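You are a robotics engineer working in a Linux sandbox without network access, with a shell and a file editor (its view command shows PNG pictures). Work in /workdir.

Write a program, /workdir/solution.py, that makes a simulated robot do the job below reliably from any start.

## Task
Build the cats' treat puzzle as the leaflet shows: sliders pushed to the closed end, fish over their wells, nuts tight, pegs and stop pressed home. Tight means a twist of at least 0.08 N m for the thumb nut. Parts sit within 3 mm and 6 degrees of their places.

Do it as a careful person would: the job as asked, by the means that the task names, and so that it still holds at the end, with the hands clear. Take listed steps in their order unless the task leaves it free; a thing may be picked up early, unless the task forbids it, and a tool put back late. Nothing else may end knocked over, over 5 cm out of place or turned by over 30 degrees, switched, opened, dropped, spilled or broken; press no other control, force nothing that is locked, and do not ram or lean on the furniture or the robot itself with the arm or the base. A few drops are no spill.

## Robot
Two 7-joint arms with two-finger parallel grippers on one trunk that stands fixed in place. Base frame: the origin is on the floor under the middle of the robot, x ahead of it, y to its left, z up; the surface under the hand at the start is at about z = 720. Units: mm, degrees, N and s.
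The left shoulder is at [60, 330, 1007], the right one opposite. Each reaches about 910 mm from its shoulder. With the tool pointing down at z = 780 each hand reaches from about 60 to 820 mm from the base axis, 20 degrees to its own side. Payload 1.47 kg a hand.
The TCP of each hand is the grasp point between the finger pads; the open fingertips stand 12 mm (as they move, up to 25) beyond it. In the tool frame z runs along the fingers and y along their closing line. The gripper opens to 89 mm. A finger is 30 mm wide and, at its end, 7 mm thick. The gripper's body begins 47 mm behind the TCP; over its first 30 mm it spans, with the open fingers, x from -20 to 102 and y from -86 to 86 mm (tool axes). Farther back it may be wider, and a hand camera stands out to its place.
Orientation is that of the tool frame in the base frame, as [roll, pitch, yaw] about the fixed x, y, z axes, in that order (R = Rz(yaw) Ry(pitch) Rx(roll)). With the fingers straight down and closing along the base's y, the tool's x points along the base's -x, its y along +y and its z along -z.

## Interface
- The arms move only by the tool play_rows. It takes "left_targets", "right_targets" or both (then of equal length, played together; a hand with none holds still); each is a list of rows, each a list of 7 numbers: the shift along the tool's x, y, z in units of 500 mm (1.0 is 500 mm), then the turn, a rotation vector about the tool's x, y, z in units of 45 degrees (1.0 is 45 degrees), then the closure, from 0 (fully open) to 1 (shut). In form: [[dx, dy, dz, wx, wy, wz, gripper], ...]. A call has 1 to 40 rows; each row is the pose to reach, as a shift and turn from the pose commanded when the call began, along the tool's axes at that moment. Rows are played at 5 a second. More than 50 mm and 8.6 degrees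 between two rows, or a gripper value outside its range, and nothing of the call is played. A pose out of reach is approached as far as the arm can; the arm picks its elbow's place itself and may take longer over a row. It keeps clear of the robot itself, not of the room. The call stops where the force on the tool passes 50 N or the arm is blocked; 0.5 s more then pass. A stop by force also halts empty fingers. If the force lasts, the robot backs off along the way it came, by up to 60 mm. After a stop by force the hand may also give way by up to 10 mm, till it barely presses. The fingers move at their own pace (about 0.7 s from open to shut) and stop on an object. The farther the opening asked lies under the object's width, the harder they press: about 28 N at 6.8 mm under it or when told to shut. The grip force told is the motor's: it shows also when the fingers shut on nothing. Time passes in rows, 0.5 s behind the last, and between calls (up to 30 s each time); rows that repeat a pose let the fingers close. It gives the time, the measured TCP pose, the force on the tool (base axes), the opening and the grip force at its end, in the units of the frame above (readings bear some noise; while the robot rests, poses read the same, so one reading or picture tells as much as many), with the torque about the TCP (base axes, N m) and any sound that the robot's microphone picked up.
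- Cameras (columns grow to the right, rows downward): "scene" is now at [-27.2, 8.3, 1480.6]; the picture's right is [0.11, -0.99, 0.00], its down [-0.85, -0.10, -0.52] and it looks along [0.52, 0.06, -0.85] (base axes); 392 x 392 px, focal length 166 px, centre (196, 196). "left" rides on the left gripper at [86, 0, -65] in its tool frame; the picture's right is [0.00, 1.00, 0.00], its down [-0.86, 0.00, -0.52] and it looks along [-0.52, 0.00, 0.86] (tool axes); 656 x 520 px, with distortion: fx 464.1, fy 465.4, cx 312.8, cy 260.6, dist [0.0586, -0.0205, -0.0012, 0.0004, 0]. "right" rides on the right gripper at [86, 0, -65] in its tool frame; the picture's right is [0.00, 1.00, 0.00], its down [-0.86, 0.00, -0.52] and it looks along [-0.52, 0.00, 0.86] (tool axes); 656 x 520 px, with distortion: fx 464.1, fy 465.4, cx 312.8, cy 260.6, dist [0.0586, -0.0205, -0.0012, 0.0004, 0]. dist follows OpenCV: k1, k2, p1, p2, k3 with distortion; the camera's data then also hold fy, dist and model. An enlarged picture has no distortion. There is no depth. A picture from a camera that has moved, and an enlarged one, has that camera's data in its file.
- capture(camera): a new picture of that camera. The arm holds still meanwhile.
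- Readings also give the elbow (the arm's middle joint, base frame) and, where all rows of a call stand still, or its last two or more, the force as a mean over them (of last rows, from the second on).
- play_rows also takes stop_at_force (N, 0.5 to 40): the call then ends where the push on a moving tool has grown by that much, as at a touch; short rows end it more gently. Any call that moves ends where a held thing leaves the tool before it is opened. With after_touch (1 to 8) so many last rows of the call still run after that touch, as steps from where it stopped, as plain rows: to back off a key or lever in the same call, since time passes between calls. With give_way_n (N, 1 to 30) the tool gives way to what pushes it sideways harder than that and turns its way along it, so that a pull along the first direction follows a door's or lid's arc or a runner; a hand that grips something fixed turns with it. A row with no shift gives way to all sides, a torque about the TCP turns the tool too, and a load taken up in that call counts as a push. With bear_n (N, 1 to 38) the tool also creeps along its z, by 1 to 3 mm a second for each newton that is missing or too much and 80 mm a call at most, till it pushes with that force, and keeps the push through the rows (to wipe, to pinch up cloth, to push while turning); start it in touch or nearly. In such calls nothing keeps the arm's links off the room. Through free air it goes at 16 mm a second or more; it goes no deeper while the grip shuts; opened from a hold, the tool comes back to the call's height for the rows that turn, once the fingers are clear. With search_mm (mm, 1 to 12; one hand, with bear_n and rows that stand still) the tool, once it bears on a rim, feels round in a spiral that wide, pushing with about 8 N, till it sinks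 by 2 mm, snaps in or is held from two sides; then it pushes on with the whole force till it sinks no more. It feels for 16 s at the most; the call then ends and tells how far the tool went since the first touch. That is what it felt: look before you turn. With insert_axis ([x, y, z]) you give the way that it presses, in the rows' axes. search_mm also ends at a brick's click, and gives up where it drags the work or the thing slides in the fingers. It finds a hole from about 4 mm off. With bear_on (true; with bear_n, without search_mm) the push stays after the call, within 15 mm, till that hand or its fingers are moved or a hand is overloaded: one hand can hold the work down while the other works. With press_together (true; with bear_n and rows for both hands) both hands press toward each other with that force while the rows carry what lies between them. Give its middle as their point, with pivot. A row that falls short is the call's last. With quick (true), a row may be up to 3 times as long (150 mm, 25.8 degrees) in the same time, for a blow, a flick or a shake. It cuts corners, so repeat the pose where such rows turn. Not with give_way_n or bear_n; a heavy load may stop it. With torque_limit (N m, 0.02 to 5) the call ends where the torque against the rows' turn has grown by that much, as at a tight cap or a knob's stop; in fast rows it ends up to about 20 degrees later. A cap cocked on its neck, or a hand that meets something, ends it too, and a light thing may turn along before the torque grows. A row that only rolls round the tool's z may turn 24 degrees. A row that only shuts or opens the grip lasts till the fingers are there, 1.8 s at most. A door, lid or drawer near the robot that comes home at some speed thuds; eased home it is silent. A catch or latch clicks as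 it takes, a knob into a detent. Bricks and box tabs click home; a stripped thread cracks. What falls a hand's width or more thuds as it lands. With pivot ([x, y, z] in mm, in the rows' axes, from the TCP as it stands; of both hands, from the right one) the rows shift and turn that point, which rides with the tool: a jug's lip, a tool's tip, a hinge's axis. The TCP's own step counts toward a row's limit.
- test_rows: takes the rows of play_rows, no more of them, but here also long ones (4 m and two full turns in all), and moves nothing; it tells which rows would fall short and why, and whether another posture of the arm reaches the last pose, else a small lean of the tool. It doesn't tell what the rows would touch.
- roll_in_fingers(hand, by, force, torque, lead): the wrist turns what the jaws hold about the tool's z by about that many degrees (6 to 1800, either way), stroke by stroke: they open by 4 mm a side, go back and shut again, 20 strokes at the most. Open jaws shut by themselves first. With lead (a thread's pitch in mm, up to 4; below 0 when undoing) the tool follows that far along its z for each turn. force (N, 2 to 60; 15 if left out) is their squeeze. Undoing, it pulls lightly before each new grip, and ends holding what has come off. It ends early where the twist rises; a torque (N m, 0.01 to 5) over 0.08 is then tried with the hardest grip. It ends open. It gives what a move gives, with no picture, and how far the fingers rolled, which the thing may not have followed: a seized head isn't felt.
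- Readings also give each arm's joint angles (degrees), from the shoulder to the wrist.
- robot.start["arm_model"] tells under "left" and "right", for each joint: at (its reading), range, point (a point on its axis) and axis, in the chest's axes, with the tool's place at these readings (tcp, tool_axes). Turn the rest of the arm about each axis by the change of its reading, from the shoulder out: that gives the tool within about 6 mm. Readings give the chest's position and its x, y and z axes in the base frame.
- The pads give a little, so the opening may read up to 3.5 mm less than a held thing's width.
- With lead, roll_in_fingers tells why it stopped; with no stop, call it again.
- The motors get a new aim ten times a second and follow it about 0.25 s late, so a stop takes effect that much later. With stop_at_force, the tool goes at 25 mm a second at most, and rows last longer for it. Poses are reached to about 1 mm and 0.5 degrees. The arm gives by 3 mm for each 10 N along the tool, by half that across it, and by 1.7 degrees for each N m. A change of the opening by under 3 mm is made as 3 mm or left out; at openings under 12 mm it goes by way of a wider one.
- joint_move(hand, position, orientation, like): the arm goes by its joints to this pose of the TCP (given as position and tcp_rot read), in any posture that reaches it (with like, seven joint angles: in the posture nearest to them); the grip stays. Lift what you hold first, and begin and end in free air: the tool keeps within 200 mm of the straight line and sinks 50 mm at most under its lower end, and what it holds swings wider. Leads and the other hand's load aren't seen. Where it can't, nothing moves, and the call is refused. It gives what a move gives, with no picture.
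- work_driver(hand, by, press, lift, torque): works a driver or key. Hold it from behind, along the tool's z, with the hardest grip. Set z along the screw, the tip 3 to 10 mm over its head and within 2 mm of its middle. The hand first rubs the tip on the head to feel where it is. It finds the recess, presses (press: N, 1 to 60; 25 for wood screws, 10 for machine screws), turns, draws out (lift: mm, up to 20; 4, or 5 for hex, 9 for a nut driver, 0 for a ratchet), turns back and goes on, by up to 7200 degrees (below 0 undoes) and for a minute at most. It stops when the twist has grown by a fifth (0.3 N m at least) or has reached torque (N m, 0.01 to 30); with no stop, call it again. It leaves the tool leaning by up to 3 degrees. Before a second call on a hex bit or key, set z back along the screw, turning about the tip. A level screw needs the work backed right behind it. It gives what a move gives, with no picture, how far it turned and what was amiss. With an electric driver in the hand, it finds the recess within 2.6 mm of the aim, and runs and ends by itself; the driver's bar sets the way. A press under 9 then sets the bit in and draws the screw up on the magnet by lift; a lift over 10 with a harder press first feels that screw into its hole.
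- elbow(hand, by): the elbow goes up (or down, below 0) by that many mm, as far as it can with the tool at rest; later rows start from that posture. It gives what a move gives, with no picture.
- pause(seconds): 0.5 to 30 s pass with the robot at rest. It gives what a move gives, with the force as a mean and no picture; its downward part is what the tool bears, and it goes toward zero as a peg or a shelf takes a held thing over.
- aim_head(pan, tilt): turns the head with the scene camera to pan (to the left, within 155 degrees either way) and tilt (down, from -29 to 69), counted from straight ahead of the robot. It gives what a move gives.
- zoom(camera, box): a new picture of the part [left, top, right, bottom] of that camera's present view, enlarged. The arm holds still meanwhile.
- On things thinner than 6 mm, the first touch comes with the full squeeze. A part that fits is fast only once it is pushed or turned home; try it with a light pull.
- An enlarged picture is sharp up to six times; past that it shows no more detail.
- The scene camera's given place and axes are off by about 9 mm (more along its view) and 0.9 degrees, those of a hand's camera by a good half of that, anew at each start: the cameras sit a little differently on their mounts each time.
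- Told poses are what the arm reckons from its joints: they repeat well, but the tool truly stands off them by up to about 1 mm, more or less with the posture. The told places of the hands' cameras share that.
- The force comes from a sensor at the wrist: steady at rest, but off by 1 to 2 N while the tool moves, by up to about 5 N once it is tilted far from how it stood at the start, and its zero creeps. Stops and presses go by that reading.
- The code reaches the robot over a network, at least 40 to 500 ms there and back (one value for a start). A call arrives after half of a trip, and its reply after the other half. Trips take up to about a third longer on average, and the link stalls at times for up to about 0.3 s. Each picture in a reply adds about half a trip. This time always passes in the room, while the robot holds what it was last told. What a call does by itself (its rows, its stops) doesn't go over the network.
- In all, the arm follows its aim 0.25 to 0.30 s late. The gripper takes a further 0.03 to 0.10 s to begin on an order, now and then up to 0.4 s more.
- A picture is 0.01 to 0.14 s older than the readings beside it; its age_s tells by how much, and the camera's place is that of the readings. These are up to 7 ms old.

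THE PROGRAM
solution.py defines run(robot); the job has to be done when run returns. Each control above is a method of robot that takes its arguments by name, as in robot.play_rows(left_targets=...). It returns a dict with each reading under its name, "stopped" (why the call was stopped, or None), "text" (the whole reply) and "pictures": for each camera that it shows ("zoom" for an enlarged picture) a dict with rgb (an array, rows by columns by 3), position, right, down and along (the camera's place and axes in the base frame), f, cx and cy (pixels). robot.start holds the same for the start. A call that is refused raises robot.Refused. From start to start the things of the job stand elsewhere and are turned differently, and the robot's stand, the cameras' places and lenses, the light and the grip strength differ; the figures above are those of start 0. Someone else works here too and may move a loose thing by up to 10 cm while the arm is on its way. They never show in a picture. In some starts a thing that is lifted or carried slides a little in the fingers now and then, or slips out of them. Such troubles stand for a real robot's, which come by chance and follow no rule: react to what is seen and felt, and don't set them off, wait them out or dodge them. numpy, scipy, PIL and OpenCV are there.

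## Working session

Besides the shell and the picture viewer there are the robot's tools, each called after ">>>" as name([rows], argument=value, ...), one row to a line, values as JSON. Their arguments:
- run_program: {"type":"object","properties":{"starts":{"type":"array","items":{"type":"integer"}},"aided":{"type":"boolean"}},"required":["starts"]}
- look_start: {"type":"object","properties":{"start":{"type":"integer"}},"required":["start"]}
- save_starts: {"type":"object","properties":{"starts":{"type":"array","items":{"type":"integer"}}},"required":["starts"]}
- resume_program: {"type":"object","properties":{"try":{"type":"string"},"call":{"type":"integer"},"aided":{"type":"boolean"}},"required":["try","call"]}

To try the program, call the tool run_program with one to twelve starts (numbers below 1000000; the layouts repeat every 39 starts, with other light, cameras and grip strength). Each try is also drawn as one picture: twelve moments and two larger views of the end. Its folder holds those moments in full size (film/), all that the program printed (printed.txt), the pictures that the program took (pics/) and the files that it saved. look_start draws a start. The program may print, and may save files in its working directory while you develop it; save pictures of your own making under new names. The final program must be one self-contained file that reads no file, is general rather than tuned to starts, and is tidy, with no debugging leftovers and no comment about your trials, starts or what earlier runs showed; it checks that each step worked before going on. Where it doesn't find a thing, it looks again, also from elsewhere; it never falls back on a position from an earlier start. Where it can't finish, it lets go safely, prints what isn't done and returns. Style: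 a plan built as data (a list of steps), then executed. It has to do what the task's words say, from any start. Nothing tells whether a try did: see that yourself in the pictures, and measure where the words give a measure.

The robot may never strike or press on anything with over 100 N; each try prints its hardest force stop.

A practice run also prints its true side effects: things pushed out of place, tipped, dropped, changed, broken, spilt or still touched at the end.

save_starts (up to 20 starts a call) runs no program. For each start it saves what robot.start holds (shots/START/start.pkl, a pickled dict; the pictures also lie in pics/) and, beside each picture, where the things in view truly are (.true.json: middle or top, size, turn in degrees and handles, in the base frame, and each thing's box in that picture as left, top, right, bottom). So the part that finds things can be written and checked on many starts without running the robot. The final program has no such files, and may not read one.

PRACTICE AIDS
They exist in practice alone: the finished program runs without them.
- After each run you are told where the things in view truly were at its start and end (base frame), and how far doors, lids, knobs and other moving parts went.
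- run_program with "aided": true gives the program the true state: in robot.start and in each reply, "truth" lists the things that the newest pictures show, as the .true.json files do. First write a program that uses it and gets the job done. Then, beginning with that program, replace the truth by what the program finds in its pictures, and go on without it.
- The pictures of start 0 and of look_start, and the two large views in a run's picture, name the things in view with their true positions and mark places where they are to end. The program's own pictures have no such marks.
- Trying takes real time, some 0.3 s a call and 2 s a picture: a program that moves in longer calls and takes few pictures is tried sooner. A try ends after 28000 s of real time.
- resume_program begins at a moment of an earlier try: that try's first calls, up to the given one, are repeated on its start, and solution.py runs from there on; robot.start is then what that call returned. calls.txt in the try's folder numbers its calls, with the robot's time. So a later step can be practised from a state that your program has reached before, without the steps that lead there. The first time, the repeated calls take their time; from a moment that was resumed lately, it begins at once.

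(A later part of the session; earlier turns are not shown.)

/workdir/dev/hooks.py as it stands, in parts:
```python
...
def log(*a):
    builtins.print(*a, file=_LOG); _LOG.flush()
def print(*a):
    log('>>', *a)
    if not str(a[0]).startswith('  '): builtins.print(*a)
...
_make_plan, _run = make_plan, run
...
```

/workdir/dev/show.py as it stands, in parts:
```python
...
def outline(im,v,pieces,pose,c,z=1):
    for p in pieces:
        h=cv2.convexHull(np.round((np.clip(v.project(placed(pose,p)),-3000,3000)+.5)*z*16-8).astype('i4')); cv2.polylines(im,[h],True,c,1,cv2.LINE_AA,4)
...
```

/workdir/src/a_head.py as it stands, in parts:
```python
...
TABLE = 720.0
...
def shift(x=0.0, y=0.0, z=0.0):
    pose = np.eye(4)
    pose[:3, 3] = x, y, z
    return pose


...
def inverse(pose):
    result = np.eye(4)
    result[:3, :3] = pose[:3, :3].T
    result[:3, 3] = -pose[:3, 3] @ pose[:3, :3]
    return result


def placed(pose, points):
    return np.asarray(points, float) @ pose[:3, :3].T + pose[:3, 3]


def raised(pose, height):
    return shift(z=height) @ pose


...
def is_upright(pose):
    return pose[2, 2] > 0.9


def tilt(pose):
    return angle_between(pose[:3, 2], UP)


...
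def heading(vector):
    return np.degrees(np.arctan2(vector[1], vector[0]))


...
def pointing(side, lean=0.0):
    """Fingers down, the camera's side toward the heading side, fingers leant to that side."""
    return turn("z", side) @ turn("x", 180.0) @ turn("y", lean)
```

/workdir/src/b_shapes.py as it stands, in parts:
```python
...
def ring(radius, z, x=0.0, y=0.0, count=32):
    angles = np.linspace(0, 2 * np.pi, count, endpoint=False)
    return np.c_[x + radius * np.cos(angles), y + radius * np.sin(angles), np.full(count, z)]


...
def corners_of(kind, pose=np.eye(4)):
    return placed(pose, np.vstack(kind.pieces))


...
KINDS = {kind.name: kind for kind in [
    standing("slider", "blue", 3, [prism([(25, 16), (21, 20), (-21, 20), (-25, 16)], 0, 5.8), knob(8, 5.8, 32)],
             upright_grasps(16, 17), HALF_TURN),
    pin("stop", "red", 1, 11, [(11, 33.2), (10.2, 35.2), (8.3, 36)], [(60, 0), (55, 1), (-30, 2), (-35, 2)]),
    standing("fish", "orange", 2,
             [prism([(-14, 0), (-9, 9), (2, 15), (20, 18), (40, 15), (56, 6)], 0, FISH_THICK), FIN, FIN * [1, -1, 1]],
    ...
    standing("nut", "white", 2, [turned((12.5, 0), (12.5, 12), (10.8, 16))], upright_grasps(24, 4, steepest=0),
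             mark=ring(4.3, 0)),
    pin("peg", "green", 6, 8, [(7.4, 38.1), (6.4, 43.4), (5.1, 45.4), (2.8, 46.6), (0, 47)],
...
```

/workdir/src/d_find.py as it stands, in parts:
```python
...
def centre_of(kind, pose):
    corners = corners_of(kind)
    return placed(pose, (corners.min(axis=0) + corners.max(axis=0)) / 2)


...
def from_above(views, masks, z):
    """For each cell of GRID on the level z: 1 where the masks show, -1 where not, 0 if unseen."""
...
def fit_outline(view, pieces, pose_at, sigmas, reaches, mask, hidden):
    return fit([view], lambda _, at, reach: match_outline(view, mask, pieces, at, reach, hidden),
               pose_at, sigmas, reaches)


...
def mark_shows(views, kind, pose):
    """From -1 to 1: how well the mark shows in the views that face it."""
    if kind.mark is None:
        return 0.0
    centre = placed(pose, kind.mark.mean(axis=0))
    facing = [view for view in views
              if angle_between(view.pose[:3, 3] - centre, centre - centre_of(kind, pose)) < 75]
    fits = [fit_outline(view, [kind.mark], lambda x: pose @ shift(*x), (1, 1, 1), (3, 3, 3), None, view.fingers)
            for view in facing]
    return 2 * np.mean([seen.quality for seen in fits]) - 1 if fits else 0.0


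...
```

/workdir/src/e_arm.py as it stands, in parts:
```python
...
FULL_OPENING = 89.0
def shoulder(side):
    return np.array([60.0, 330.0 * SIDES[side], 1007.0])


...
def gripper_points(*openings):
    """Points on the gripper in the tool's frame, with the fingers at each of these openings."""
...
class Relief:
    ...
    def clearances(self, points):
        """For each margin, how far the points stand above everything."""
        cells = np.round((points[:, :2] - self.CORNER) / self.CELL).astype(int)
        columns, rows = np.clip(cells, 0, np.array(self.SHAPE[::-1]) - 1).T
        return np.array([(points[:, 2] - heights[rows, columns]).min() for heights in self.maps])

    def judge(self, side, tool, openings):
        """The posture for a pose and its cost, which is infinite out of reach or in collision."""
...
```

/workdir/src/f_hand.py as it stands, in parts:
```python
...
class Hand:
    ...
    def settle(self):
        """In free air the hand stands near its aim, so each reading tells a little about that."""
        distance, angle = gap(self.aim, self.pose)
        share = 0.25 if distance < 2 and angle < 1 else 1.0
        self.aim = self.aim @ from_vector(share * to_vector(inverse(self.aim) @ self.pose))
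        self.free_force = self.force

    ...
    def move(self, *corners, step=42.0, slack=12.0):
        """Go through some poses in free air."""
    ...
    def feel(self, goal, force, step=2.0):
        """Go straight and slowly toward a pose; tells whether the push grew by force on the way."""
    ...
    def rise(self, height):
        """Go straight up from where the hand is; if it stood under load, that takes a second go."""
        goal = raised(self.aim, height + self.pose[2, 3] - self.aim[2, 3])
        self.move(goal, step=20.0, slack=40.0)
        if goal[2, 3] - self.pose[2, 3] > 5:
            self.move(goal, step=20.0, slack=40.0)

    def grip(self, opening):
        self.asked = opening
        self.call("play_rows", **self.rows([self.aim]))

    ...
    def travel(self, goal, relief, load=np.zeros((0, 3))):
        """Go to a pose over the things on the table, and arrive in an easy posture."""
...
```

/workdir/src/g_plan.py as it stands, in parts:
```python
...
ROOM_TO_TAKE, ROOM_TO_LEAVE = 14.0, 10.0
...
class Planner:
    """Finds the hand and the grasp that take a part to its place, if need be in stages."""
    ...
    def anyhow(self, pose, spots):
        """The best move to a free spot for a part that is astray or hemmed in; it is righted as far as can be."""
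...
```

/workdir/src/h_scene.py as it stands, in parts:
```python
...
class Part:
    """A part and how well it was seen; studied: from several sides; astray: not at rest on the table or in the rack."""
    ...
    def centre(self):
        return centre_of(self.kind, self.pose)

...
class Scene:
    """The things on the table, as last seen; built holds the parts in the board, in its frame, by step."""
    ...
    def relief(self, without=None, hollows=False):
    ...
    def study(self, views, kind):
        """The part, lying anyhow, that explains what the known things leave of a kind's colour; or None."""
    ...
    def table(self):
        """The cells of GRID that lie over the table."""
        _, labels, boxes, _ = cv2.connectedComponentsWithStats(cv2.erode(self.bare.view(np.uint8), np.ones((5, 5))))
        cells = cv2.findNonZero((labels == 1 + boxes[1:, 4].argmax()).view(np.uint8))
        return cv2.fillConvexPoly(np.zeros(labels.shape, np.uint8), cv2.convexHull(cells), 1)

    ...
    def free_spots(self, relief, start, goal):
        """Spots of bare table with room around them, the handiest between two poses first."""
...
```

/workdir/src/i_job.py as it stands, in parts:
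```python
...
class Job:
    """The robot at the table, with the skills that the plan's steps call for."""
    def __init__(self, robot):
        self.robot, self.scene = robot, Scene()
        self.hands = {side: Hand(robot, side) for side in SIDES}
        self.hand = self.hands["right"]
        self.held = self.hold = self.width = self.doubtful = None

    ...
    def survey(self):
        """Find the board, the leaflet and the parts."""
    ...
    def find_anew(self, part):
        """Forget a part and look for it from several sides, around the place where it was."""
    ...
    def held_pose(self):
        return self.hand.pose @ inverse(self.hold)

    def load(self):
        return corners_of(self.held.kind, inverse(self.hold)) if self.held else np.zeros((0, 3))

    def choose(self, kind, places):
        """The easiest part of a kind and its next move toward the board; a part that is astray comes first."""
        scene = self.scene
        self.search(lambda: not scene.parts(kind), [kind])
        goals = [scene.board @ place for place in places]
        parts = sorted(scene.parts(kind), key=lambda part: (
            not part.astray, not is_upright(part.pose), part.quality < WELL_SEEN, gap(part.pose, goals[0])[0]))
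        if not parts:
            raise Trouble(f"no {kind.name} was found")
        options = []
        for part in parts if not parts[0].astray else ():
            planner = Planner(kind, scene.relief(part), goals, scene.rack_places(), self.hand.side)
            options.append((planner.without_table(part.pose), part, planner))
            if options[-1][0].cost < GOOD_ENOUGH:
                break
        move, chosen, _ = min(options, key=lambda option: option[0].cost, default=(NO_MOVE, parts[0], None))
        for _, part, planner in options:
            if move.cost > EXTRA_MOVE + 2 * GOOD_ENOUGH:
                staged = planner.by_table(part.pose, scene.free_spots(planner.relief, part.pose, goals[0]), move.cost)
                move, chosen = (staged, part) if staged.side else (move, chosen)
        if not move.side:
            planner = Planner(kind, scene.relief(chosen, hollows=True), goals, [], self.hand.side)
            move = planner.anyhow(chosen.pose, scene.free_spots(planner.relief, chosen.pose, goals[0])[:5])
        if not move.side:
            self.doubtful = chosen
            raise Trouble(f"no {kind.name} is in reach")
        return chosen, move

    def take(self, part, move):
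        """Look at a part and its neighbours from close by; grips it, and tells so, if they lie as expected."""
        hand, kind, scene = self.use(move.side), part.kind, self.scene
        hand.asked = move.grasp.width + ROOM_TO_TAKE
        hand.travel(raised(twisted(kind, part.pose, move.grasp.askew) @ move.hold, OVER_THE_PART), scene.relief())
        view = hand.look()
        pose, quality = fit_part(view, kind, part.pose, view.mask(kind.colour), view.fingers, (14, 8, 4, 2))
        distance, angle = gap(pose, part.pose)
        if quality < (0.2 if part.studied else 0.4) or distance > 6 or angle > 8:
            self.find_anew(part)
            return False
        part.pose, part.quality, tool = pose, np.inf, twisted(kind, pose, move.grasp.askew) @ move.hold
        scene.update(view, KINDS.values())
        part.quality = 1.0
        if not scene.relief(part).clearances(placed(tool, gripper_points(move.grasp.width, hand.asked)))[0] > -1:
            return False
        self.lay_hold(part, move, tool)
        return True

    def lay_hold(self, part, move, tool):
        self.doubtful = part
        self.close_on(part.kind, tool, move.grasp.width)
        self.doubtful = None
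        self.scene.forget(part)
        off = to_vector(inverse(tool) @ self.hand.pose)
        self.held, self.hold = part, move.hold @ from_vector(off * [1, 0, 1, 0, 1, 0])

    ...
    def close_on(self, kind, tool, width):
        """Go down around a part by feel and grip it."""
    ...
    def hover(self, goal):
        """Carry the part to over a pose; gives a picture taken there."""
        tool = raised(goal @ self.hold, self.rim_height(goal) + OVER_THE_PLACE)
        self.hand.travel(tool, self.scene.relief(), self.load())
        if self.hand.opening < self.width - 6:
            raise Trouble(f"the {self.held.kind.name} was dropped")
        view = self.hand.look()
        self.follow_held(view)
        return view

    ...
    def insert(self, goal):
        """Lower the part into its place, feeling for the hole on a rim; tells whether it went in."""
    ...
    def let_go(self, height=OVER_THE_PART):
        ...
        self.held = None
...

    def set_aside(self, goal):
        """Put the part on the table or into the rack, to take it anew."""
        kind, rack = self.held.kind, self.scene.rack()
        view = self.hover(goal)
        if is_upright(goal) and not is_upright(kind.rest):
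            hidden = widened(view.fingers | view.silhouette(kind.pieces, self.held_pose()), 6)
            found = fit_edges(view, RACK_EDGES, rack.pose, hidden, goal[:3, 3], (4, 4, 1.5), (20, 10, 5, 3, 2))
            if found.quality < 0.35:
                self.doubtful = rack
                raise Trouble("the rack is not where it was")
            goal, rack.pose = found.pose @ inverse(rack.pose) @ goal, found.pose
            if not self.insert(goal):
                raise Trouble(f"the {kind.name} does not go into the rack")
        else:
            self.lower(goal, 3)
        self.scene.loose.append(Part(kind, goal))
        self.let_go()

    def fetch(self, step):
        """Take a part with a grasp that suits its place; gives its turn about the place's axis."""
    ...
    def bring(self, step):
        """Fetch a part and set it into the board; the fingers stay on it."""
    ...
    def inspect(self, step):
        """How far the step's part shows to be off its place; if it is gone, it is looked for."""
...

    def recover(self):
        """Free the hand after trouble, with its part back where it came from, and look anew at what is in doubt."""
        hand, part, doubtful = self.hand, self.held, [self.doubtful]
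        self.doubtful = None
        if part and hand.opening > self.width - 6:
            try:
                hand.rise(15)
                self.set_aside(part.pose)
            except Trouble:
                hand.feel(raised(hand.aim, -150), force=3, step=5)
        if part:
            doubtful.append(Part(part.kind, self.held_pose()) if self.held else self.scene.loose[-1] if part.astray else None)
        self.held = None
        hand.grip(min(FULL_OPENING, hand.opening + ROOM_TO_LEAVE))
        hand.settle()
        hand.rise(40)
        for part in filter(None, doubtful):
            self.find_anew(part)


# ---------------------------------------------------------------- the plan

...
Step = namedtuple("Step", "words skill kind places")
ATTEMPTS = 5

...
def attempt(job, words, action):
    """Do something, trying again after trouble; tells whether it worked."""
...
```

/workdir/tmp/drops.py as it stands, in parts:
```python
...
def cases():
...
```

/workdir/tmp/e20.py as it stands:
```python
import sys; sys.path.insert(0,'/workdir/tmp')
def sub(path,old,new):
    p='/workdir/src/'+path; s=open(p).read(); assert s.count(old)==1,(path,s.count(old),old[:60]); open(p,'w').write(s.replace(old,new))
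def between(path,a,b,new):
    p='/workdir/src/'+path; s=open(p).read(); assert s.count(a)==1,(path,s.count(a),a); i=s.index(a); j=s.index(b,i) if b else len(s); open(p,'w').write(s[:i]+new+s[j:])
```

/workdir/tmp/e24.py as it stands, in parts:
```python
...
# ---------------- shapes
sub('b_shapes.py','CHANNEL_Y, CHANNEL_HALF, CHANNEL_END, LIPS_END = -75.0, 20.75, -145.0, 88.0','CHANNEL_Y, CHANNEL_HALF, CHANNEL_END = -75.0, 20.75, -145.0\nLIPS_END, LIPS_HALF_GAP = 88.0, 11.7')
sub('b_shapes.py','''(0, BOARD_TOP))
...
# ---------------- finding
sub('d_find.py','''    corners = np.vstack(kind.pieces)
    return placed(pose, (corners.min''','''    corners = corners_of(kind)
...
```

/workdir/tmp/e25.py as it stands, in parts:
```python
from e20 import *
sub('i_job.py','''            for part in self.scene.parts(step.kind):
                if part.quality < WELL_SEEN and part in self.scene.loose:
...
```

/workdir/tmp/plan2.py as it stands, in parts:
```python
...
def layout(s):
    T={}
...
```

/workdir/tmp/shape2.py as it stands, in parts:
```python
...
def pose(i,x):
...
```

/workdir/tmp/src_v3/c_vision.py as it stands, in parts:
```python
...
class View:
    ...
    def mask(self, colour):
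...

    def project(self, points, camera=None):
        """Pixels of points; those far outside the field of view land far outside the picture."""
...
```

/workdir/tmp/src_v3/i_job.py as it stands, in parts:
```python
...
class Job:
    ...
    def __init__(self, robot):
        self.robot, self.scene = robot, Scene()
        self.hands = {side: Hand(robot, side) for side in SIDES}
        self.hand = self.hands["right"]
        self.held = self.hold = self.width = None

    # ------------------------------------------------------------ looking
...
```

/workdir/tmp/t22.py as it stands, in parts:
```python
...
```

```bash
cd /workdir/tmp; cat > e26.py <<'EOF'
from e20 import *
between('i_job.py','    def recover(self):','# ---------------------------------------------------------------- the plan','''    def recover(self):
        """Free the hand after trouble, with its part put back, and look anew at what is in doubt."""
        hand = self.hand
        if self.held and self.still_holds():
            with contextlib.suppress(Trouble):
                hand.rise(15)
                self.set_aside(self.held.pose)
        if self.held:
            self.doubtful.append(Part(self.held.kind, self.held_pose()))
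            if self.still_holds():
                hand.feel(raised(hand.aim, -150), force=3, step=5)
        self.held = None
        hand.grip(min(FULL_OPENING, hand.opening + ROOM_TO_LEAVE))
        hand.settle()
        hand.rise(40)
        while self.doubtful:
            self.find_anew(self.doubtful.pop())


''')
sub('i_job.py','''        self.doubtful = part
        self.close_on(part.kind, tool, move.grasp.width)
        self.doubtful = None
''','''        self.doubtful.append(part)
        self.close_on(part.kind, tool, move.grasp.width)
        self.doubtful.pop()
''')
sub('i_job.py','self.doubtful = chosen','self.doubtful.append(chosen)')
sub('i_job.py','self.doubtful = rack','self.doubtful.append(rack)')
sub('i_job.py','self.held = self.hold = self.width = self.doubtful = None','self.held = self.hold = self.width = None\n        self.doubtful = []')
sub('i_job.py','if self.hand.opening < self.width - 6:','if not self.still_holds():')
sub('i_job.py','''    def load(self):''','''    def still_holds(self):
        return self.hand.opening > self.width - 6

    def load(self):''')
sub('i_job.py','''        self.lay_hold(part, move, tool)
        hand.travel(raised(move.goal''','''        self.lay_hold(part, move, tool)
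        part.pose = move.goal
        hand.travel(raised(move.goal''')
EOF
python e26.py; cd ..; python dev/build.py; cat > tmp/t25.py <<'EOF'
"plan rescues for the drop study's cases, and look for false finds"
from drops import *
import time
C=cases()
def bare_of(run):
    fs=sorted(glob.glob(f'../runs/{run}/v*.pkl'))[:10]; vs=[load(run,f[-8:-4])[1] for f in fs]
    return from_above(vs,[v.mask('grey') for v in vs],TABLE)>0
def scene_of(d,run,B={}):
    s=Scene(); s.board=d['board']; s.leaflet=d['leaflet']; s.built={i:Part(KINDS[k],p) for i,(k,p) in enumerate(d['built'])}; s.loose=[Part(KINDS[k],p,q) for k,p,q in d['loose'] if k in KINDS]
    if run not in B: B[run]=bare_of(run)
    s.bare=B[run]; return s
if __name__=='__main__':
  for i in map(int,sys.argv[1:]):
    c=C[i]; kind=KINDS[c['kind']]; L=[load(c['run'],n) for n in c['views'][:3]]; views=[v for d,v in L]; s=scene_of(L[0][0],c['run'])
    t0=time.time(); p=s.study(views,kind); t1=time.time()
    if p is None: print(i,kind.name,'none'); continue
    tr=c['truth'] or (c['spot'],-1,0)
    pl=Planner(kind,s.relief(p,hollows=True),[],[],'right'); m=pl.anyhow(p.pose,s.free_spots(pl.relief,p.pose,s.board)[:5])
    print(i,kind.name,p.centre()-tr[0],'tilt %.0f/%.0f'%(tilt(p.pose),tr[1]),'astray',p.astray,'t %.0f %.0f'%(t1-t0,time.time()-t1),'|',m.side,'cost %.1f'%m.cost,*([] if not m.side else ['w%.0f'%m.grasp.width,'lean %.0f>%.0f'%(180-tilt(p.pose@m.hold),180-tilt(m.goal@m.hold)),'tilt>%.0f'%tilt(m.goal),'low %.1f'%(corners_of(kind,m.goal)[:,2].min()-TABLE)]),flush=True)
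EOF
export OPENBLAS_NUM_THREADS=1; cd tmp; (python t25.py 0 2 4 6 10 12 14 16 18 22 26 28 32 34 38 > o1.txt &  python t25.py 1 3 5 7 11 13 15 17 21 25 27 29 31 35 39 > o2.txt; wait); cat o1.txt o2.txt | sort -n
```

```text
2006 lines
0 slider [0.86 0.29 1.23] tilt 114/115 astray True t 5 2 | right cost 15.9 w50 lean 25>65 tilt>24 low 0.7
1 slider [-15.52 -74.28 -31.87] tilt 114/0 astray True t 9 1 | right cost 16.3 w50 lean 25>65 tilt>24 low 0.0
2 fish [0.97 0.3  1.06] tilt 4/0 astray True t 10 1 | left cost 2.7 w36 lean 4>0 tilt>0 low 0.0
3 fish [0.59 0.   0.89] tilt 2/0 astray True t 13 1 | left cost 1.4 w36 lean 2>0 tilt>0 low 0.0
4 nut [-0.58  0.09  0.32] tilt 4/0 astray True t 7 1 | left cost 1.7 w24 lean 4>0 tilt>0 low 0.0
5 nut [-0.38  0.31 -0.17] tilt 4/0 astray True t 7 1 | left cost 4.7 w24 lean 4>0 tilt>0 low 0.0
6 peg [ 0.74 -0.16 -0.3 ] tilt 91/91 astray False t 8 1 | right cost 4.1 w16 lean 0>0 tilt>91 low 0.0
7 peg [-14.04 -31.01  -0.3 ] tilt 91/91 astray False t 7 1 | right cost 2.7 w16 lean 26>25 tilt>90 low 0.0
10 teal cup [-3.05 -1.21  1.66] tilt 8/0 astray True t 5 1 | left cost 1.4 w46 lean 8>0 tilt>0 low 0.0
11 yellow cup [ 1.61 -0.81 10.12] tilt 89/90 astray True t 6 1 | left cost 8.9 w46 lean 55>25 tilt>9 low 0.0
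12 pink cup [-1.27  1.64  2.65] tilt 9/0 astray True t 6 1 | left cost 1.4 w46 lean 9>0 tilt>0 low 0.0
13 lid [ 0.38 -1.3   3.42] tilt 14/24 astray True t 9 1 | left cost 1.5 w14 lean 14>0 tilt>0 low 0.0
14 lid [-1.16 -0.53 -0.5 ] tilt 0/0 astray False t 9 1 | left cost 1.7 w14 lean 0>0 tilt>0 low 0.0
15 lid [ 61.2  148.96 -14.5 ] tilt 0/180 astray False t 10 1 | left cost 1.7 w14 lean 0>0 tilt>0 low 0.0
16 slider [-1.75  0.9   1.96] tilt 4/0 astray True t 5 1 | left cost 1.4 w16 lean 4>0 tilt>0 low 0.0
17 slider [ 12.32 -61.71   6.03] tilt 5/30 astray True t 7 1 | left cost 1.4 w16 lean 5>0 tilt>0 low 0.0
18 fish [-0.66 -0.19  0.  ] tilt 0/0 astray False t 9 1 | right cost 1.7 w36 lean 0>0 tilt>0 low 0.0
21 nut [107.   159.54 -96.67] tilt 164/-1 astray True t 8 1 | left cost 27.4 w25 lean 65>25 tilt>74 low 2.2
22 peg [-1.32  0.72 -0.3 ] tilt 91/91 astray False t 7 1 | left cost 2.7 w16 lean 26>25 tilt>90 low 0.0
25 teal cup [-0.1   0.19 -3.84] tilt 63/64 astray True t 5 1 | right cost 2.1 w46 lean 63>0 tilt>0 low 0.0
26 yellow cup [-0.17  1.26 -6.26] tilt 4/0 astray True t 7 1 | right cost 0.4 w46 lean 4>0 tilt>0 low 0.0
27 pink cup [ 1.28 -3.18 -3.84] tilt 5/20 astray True t 6 1 | right cost 0.4 w46 lean 5>0 tilt>0 low 0.0
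28 lid [-0.4  -1.12  2.79] tilt 8/0 astray True t 6 1 | right cost 0.4 w14 lean 8>0 tilt>0 low 0.0
29 slider [-2.14 -1.03  0.57] tilt 6/0 astray True t 5 1 | right cost 0.0 w16 lean 6>0 tilt>0 low 0.0
31 fish [-63.32  70.    30.88] tilt 3/180 astray True t 12 1 | right cost 0.4 w36 lean 3>0 tilt>0 low 0.0
32 nut [ 13.79  21.74 -42.6 ] tilt 9/-1 astray True t 7 1 | right cost 1.3 w24 lean 9>0 tilt>0 low 0.0
34 peg [ 0.42  0.4  -0.25] tilt 82/91 astray True t 8 1 | right cost 5.4 w16 lean 0>0 tilt>82 low 0.0
35 peg [-93.78  81.55  30.88] tilt 91/91 astray True t 6 1 | right cost 3.7 w16 lean 0>0 tilt>91 low 0.0
38 teal cup [-1.6   3.16  1.08] tilt 9/0 astray True t 6 1 | right cost 0.1 w46 lean 9>0 tilt>0 low 0.0
39 yellow cup [-1.44  2.12 -1.34] tilt 18/18 astray True t 3 1 | right cost 0.0 w46 lean 18>0 tilt>0 low 0.0
```

```bash
cd /workdir/tmp; cat > t26.py <<'EOF'
from t25 import *
if sys.argv[1]=='pic':
    c=C[21]; L=[load(c['run'],n) for n in c['views'][:3]]; s=scene_of(L[0][0],c['run']); p=s.study([v for d,v in L],KINDS['nut']); ims=[]
    for d,v in L:
        q=v.project(p.centre()).clip(60,[596,460]).astype(int); im=cv2.resize(v.rgb.clip(0,255).astype('u1'),None,fx=3,fy=3,interpolation=cv2.INTER_CUBIC); outline(im,v,p.kind.pieces+[p.kind.mark],p.pose,(255,0,255),3)
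        ims.append(im[3*q[1]-180:3*q[1]+180,3*q[0]-180:3*q[0]+180])
    ims.append(cv2.resize(np.dstack([s.bare*255,s.table()*120,s.bare*0]).astype('u1'),(460,360)))
    cv2.imwrite('d3.png',np.hstack(ims)[...,::-1])
else:
  for i in map(int,sys.argv[1:]):
    c=C[i]; L=[load(c['run'],n) for n in c['views'][:3]]; views=[v for d,v in L]; s=scene_of(L[0][0],c['run']); out=[]
    for k in ['teal cup','yellow cup','pink cup','lid','nut','stop','fish']:
        if k==c['kind']: continue
        p=s.study(views,KINDS[k]); out.append((k,None if p is None else placed(inverse(s.board),p.centre()).round().tolist()))
    print(i,[o for o in out if o[1]],flush=True)
EOF
export OPENBLAS_NUM_THREADS=1; (python t26.py pic; python t26.py 0 1 16) > o1.txt & python t26.py 17 29 > o2.txt; wait; cat o1.txt o2.txt
```

```text
0 []
1 []
16 []
17 []
29 []
```

View /workdir/tmp/d3.png

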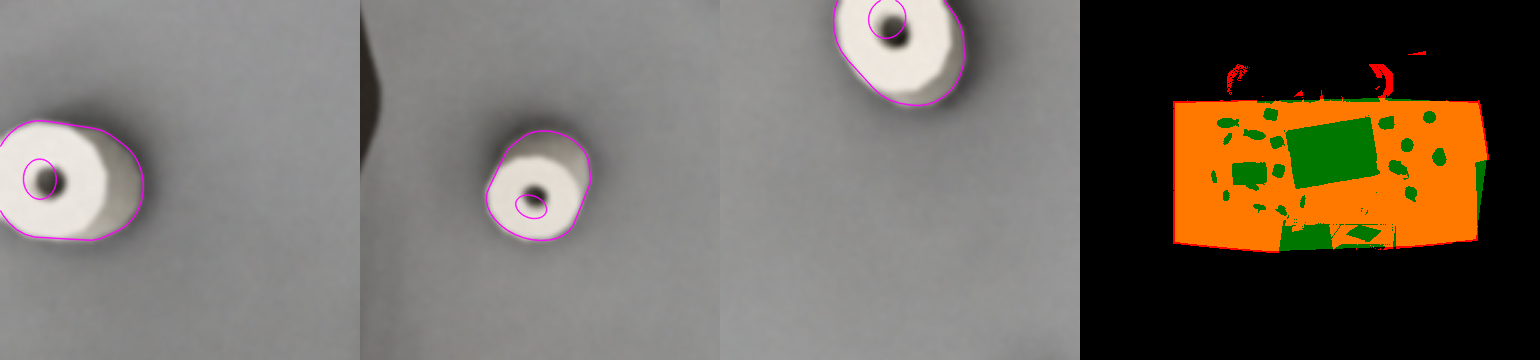

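```bash
cd /workdir/tmp; cat > e27.py <<'EOF'
from e20 import *
sub('b_shapes.py','ring(4.3, 0)','ring(3.3, 0)')
sub('d_find.py','''    fits = [fit_outline(view, [kind.mark], lambda x: pose @ shift(*x), (1, 1, 1), (3, 3, 3), None, view.fingers)
            for view in facing]''','''    room = corners_of(kind)[:, 1].max() - kind.mark[:, 1].max()
    fits = [fit_outline(view, [kind.mark], lambda x: pose @ shift(*x), [room / 3] * 3, (room, room, 3), None, view.fingers)
            for view in facing]''')
EOF
python e27.py; cat > t27.py <<'EOF'
from t25 import *
c=C[21]; L=[load(c['run'],n) for n in c['views'][:3]]; s=scene_of(L[0][0],c['run']); vs=[v for d,v in L]; p=s.study(vs,KINDS['nut']); print(tilt(p.pose),mark_shows(vs,p.kind,p.pose))
EOF
export OPENBLAS_NUM_THREADS=1; python t27.py & python t22.py 4 5 14 28 32; wait; cd ..; cat > tmp/x_odd.py <<'EOF'
import random
def _spoil(job, step, rng, where):
    scene = job.scene
    job.fetch(step); hand, relief = job.hand, scene.relief()
    spot = placed(scene.board, (*where, 0)); pin = not is_upright(step.kind.rest)
    outward = heading(spot - shoulder(hand.side))
    for _ in range(200):
        tool = pointing(outward + rng.uniform(-80, 80), rng.uniform(20, 65) if pin else rng.uniform(55, 70))
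        part = tool @ inverse(job.hold)
        if pin and abs(tilt(part) - 90) > 35 and _ < 150: continue
        tool = shift(*spot - centre_of(step.kind, part)) @ tool
        low = min(relief.clearances(placed(tool, np.vstack([job.load(), gripper_points(job.width + 14)])))[1], 0)
        tool = raised(tool, -low + (8 if pin else rng.uniform(20, 45)))
        if relief.judge(hand.side, tool, (job.width + 14,))[1] < 6: break
    hand.travel(tool, relief, job.load()); hand.grip(job.width + 14)
    log(' DROPPED', step.kind.name, where, tilt(job.held_pose()))
    job.recover_drop = True; job.width = 200; job.recover()
def _run(robot):
    job = Job(robot); job.survey(); rng = random.Random(int(job.scene.board[0, 3]))
    steps = {s.words[:len(k)] == k and k: s for k in ('slider 1', 'slider 2', 'slider 3', 'stop', 'fish 1', 'nut 1', 'nut 2', 'peg 1', 'peg 2', 'peg 3', 'peg 4', 'peg 5', 'teal', 'yellow', 'pink', 'lid on the t', 'lid on the y', 'lid on the p') for s in _make_plan(job.scene.board) if s.words[:len(k)] == k}
    x = job.scene.board[0, 3]
    lists = [[('slider 1', (0, 20)), ('slider 2', (190, 0)), ('stop', (124, -75)), ('nut 1', (50, 20)), ('nut 2', (-190, 0))],
             [('teal', (50, 0)), ('lid on the t', (-30, -75)), ('yellow', (-50, 70)), ('lid on the y', (-195, 0)), ('pink', (195, 0))],
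             [('peg 1', (0, -75)), ('peg 2', (171, 0)), ('peg 3', (20, 70)), ('peg 4', (60, 40)), ('peg 5', (-20, -5))]]
    for key, where in lists[int(np.argmin([np.linalg.norm(job.scene.board[:2, 3] - b) for b in BOARDS]))]:
        step = steps[key]
        log(f"== spoil {step.words} t={_ST['t']:.0f}")
        try: _spoil(job, step, rng, where)
        except Trouble as e:
            print('spoil', step.words, str(e)[:90])
            with contextlib.suppress(Trouble): job.recover()
        def only_bring():
            job.bring(step); job.let_go(); job.inspect(step)
        attempt(job, step.words, only_bring if 'nut' in key else functools.partial(step.skill, job, step))
EOF
python - <<'EOF'
import sys; sys.path.insert(0,'tmp'); sys.path.insert(0,'dev')
from plan2 import layout
B=[[t['centre'][:2] for t in layout(s) if 'board' in t['name']][0] for s in (4,12,23)]; print(B)
open('tmp/x_odd.py','a').write(f'BOARDS = np.array({B})\n')
EOF
sed -i 's/^ATTEMPTS = 5/ATTEMPTS = 5/' src/i_job.py; echo "ATTEMPTS = 3" >> tmp/x_odd.py; python dev/build.py True tmp/x_odd.py
```

```text
172.48199674318374 0.3357753357753357
[[572.0, 69.0], [520.0, 0.0], [506.0, 40.0]]
2156 lines
Traceback (most recent call last):
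  File "/workdir/tmp/t22.py", line 7, in <module>
    size=2*kind.pieces[0][:,1].max(); peaks=list(colour_peaks(views,masks,size)); tr=c['truth'] or (c['spot'],-1,0)
                                                 ~~~~~~~~~~~~^^^^^^^^^^^^^^^^^^
TypeError: colour_peaks() missing 1 required positional argument: 'size'
```

>>> run_program(starts=[4,12,23], aided=true)

```text
start 4: the program ran to its end; ended at 1053 s after 514 calls; force stops 0; side effects: none; picture: runs/015_start4/film.png
truly, at the start (base frame, mm): puzzle board middle [572.0, 69.0, 744.0], turned 87.0 degrees; blue slider middle [349.0, -179.0, 736.0], turned -132.0 degrees; blue slider middle [424.0, -207.0, 736.0], turned -82.0 degrees; blue slider middle [508.0, -141.0, 736.0], turned -91.0 degrees; teal cup middle [361.0, -59.0, 747.0], turned 60.0 degrees; cup lid middle [339.0, 374.0, 733.0], turned -114.0 degrees; yellow cup middle [361.0, 285.0, 741.0], turned -46.0 degrees; cup lid middle [539.0, 281.0, 733.0], turned -93.0 degrees; pink cup middle [335.0, 104.0, 736.0], turned 158.0 degrees; cup lid middle [521.0, 353.0, 733.0], turned -70.0 degrees; orange fish middle [336.0, -276.0, 725.0], turned -64.0 degrees; orange fish middle [440.0, -294.0, 725.0], turned -73.0 degrees; green peg middle [610.0, -291.0, 728.0], turned 10.0 degrees; green peg middle [744.0, -330.0, 728.0], turned -40.0 degrees; green peg middle [791.0, -259.0, 728.0], turned 178.0 degrees; green peg middle [704.0, -243.0, 728.0], turned -172.0 degrees
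truly, at the end (base frame, mm): puzzle board middle [572.0, 68.0, 744.0], turned 87.0 degrees; blue slider middle [642.0, -5.0, 751.0], turned -93.0 degrees; blue slider middle [604.0, 254.0, 736.0], turned -8.0 degrees; blue slider middle [640.0, -55.0, 751.0], turned -93.0 degrees; teal cup middle [361.0, -59.0, 747.0], turned 60.0 degrees; cup lid middle [339.0, 374.0, 733.0], turned -114.0 degrees; yellow cup middle [361.0, 285.0, 741.0], turned -46.0 degrees; cup lid middle [532.0, 285.0, 734.0], turned -86.0 degrees; pink cup middle [335.0, 104.0, 736.0], turned 158.0 degrees; cup lid middle [521.0, 353.0, 733.0], turned -70.0 degrees; orange fish middle [336.0, -276.0, 725.0], turned -64.0 degrees; orange fish middle [440.0, -294.0, 725.0], turned -73.0 degrees; red stop middle [652.0, 171.0, 745.0], turned 132.0 degrees; thumb nut middle [569.0, -67.0, 774.0], turned 124.0 degrees; thumb nut middle [575.0, 28.0, 774.0], turned -105.0 degrees; leaflet middle [848.0, 17.0, 853.0], turned -89.0 degrees
nut 1 tight: no nut is in reach
nut 1 tight: no nut is in reach
sim 1052 real 3149

start 12: the program ran to its end; ended at 1186 s after 532 calls; force stops 0; side effects: none; picture: runs/015_start12/film.png
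truly, at the start (base frame, mm): puzzle board middle [520.0, 0.0, 744.0], turned -90.0 degrees; blue slider middle [346.0, -227.0, 736.0], turned -105.0 degrees; blue slider middle [439.0, -231.0, 736.0], turned -81.0 degrees; blue slider middle [508.0, -217.0, 736.0], turned 164.0 degrees; teal cup middle [593.0, 267.0, 747.0], turned 144.0 degrees; cup lid middle [462.0, 386.0, 733.0], turned -111.0 degrees; yellow cup middle [353.0, 19.0, 741.0], turned 170.0 degrees; cup lid middle [327.0, 306.0, 733.0], turned -82.0 degrees; pink cup middle [379.0, 222.0, 736.0], turned 27.0 degrees; cup lid middle [436.0, 307.0, 733.0], turned -75.0 degrees; orange fish middle [355.0, -122.0, 725.0], turned 121.0 degrees; orange fish middle [394.0, -303.0, 725.0], turned 9.0 degrees; green peg middle [501.0, -492.0, 728.0], turned 66.0 degrees; green peg middle [724.0, -458.0, 728.0], turned 139.0 degrees; green peg middle [642.0, -305.0, 728.0], turned 43.0 degrees; green peg middle [601.0, -205.0, 728.0], turned -168.0 degrees
truly, at the end (base frame, mm): puzzle board middle [519.0, 2.0, 744.0], turned -91.0 degrees; blue slider middle [346.0, -227.0, 736.0], turned -105.0 degrees; blue slider middle [439.0, -231.0, 736.0], turned -81.0 degrees; blue slider middle [504.0, -230.0, 736.0], turned 167.0 degrees; teal cup middle [590.0, 121.0, 762.0], turned 65.0 degrees; cup lid middle [462.0, 386.0, 733.0], turned -111.0 degrees; yellow cup middle [589.0, 50.0, 756.0], turned 43.0 degrees; cup lid middle [327.0, 306.0, 733.0], turned -82.0 degrees; pink cup middle [589.0, -19.0, 751.0], turned 131.0 degrees; cup lid middle [589.0, 50.0, 784.0], turned -70.0 degrees; orange fish middle [355.0, -122.0, 725.0], turned 121.0 degrees; orange fish middle [394.0, -303.0, 725.0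], turned 9.0 degrees; green peg middle [601.0, -205.0, 728.0], turned -168.0 degrees; red stop middle [728.0, -308.0, 731.0], turned -161.0 degrees; thumb nut middle [674.0, 128.0, 728.0], turned 84.0 degrees; leaflet middle [833.0, -22.0, 853.0], turned -84.0 degrees
teal cup in its recess: the teal cup was not gripped
lid on the teal cup: the fingers met something on their way to the lid
lid on the teal cup: the fingers met something on their way to the lid
lid on the teal cup: the fingers met something on their way to the lid
sim 1186 real 3398

start 23: the program ran to its end; ended at 1170 s after 536 calls; force stops 0; side effects: none; picture: runs/015_start23/film.png
truly, at the start (base frame, mm): puzzle board middle [506.0, 40.0, 744.0], turned -75.0 degrees; blue slider middle [379.0, -216.0, 736.0], turned -88.0 degrees; blue slider middle [441.0, -254.0, 736.0], turned -91.0 degrees; blue slider middle [509.0, -196.0, 736.0], turned -81.0 degrees; teal cup middle [533.0, 363.0, 747.0], turned 87.0 degrees; cup lid middle [343.0, 298.0, 733.0], turned -78.0 degrees; yellow cup middle [315.0, 121.0, 741.0], turned 6.0 degrees; cup lid middle [464.0, 280.0, 733.0], turned -117.0 degrees; pink cup middle [385.0, 382.0, 736.0], turned 137.0 degrees; cup lid middle [597.0, 281.0, 733.0], turned 91.0 degrees; orange fish middle [359.0, -430.0, 725.0], turned -72.0 degrees; orange fish middle [476.0, -395.0, 725.0], turned -98.0 degrees; green peg middle [736.0, -480.0, 728.0], turned -73.0 degrees; green peg middle [696.0, -214.0, 728.0], turned 18.0 degrees; green peg middle [692.0, -294.0, 728.0], turned 50.0 degrees; green peg middle [557.0, -463.0, 728.0], turned -88.0 degrees
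truly, at the end (base frame, mm): puzzle board middle [506.0, 40.0, 744.0], turned -75.0 degrees; blue slider middle [379.0, -216.0, 736.0], turned -88.0 degrees; blue slider middle [441.0, -254.0, 736.0], turned -91.0 degrees; blue slider middle [509.0, -196.0, 736.0], turned -81.0 degrees; teal cup middle [533.0, 363.0, 747.0], turned 87.0 degrees; cup lid middle [343.0, 298.0, 733.0], turned -78.0 degrees; yellow cup middle [315.0, 121.0, 741.0], turned 6.0 degrees; cup lid middle [464.0, 280.0, 733.0], turned -117.0 degrees; pink cup middle [385.0, 382.0, 736.0], turned 137.0 degrees; cup lid middle [597.0, 281.0, 733.0], turned 91.0 degrees; orange fish middle [359.0, -430.0, 725.0], turned -72.0 degrees; orange fish middle [476.0, -395.0, 725.0], turned -98.0 degrees; green peg middle [552.0, -36.0, 764.0], turned -179.0 degrees; green peg middle [504.0, -49.0, 763.0], turned 45.0 degrees; green peg middle [564.0, -81.0, 764.0], turned -95.0 degrees; green peg middle [600.0, -23.0, 764.0], turned -7.0 degrees
sim 1169 real 3473
```

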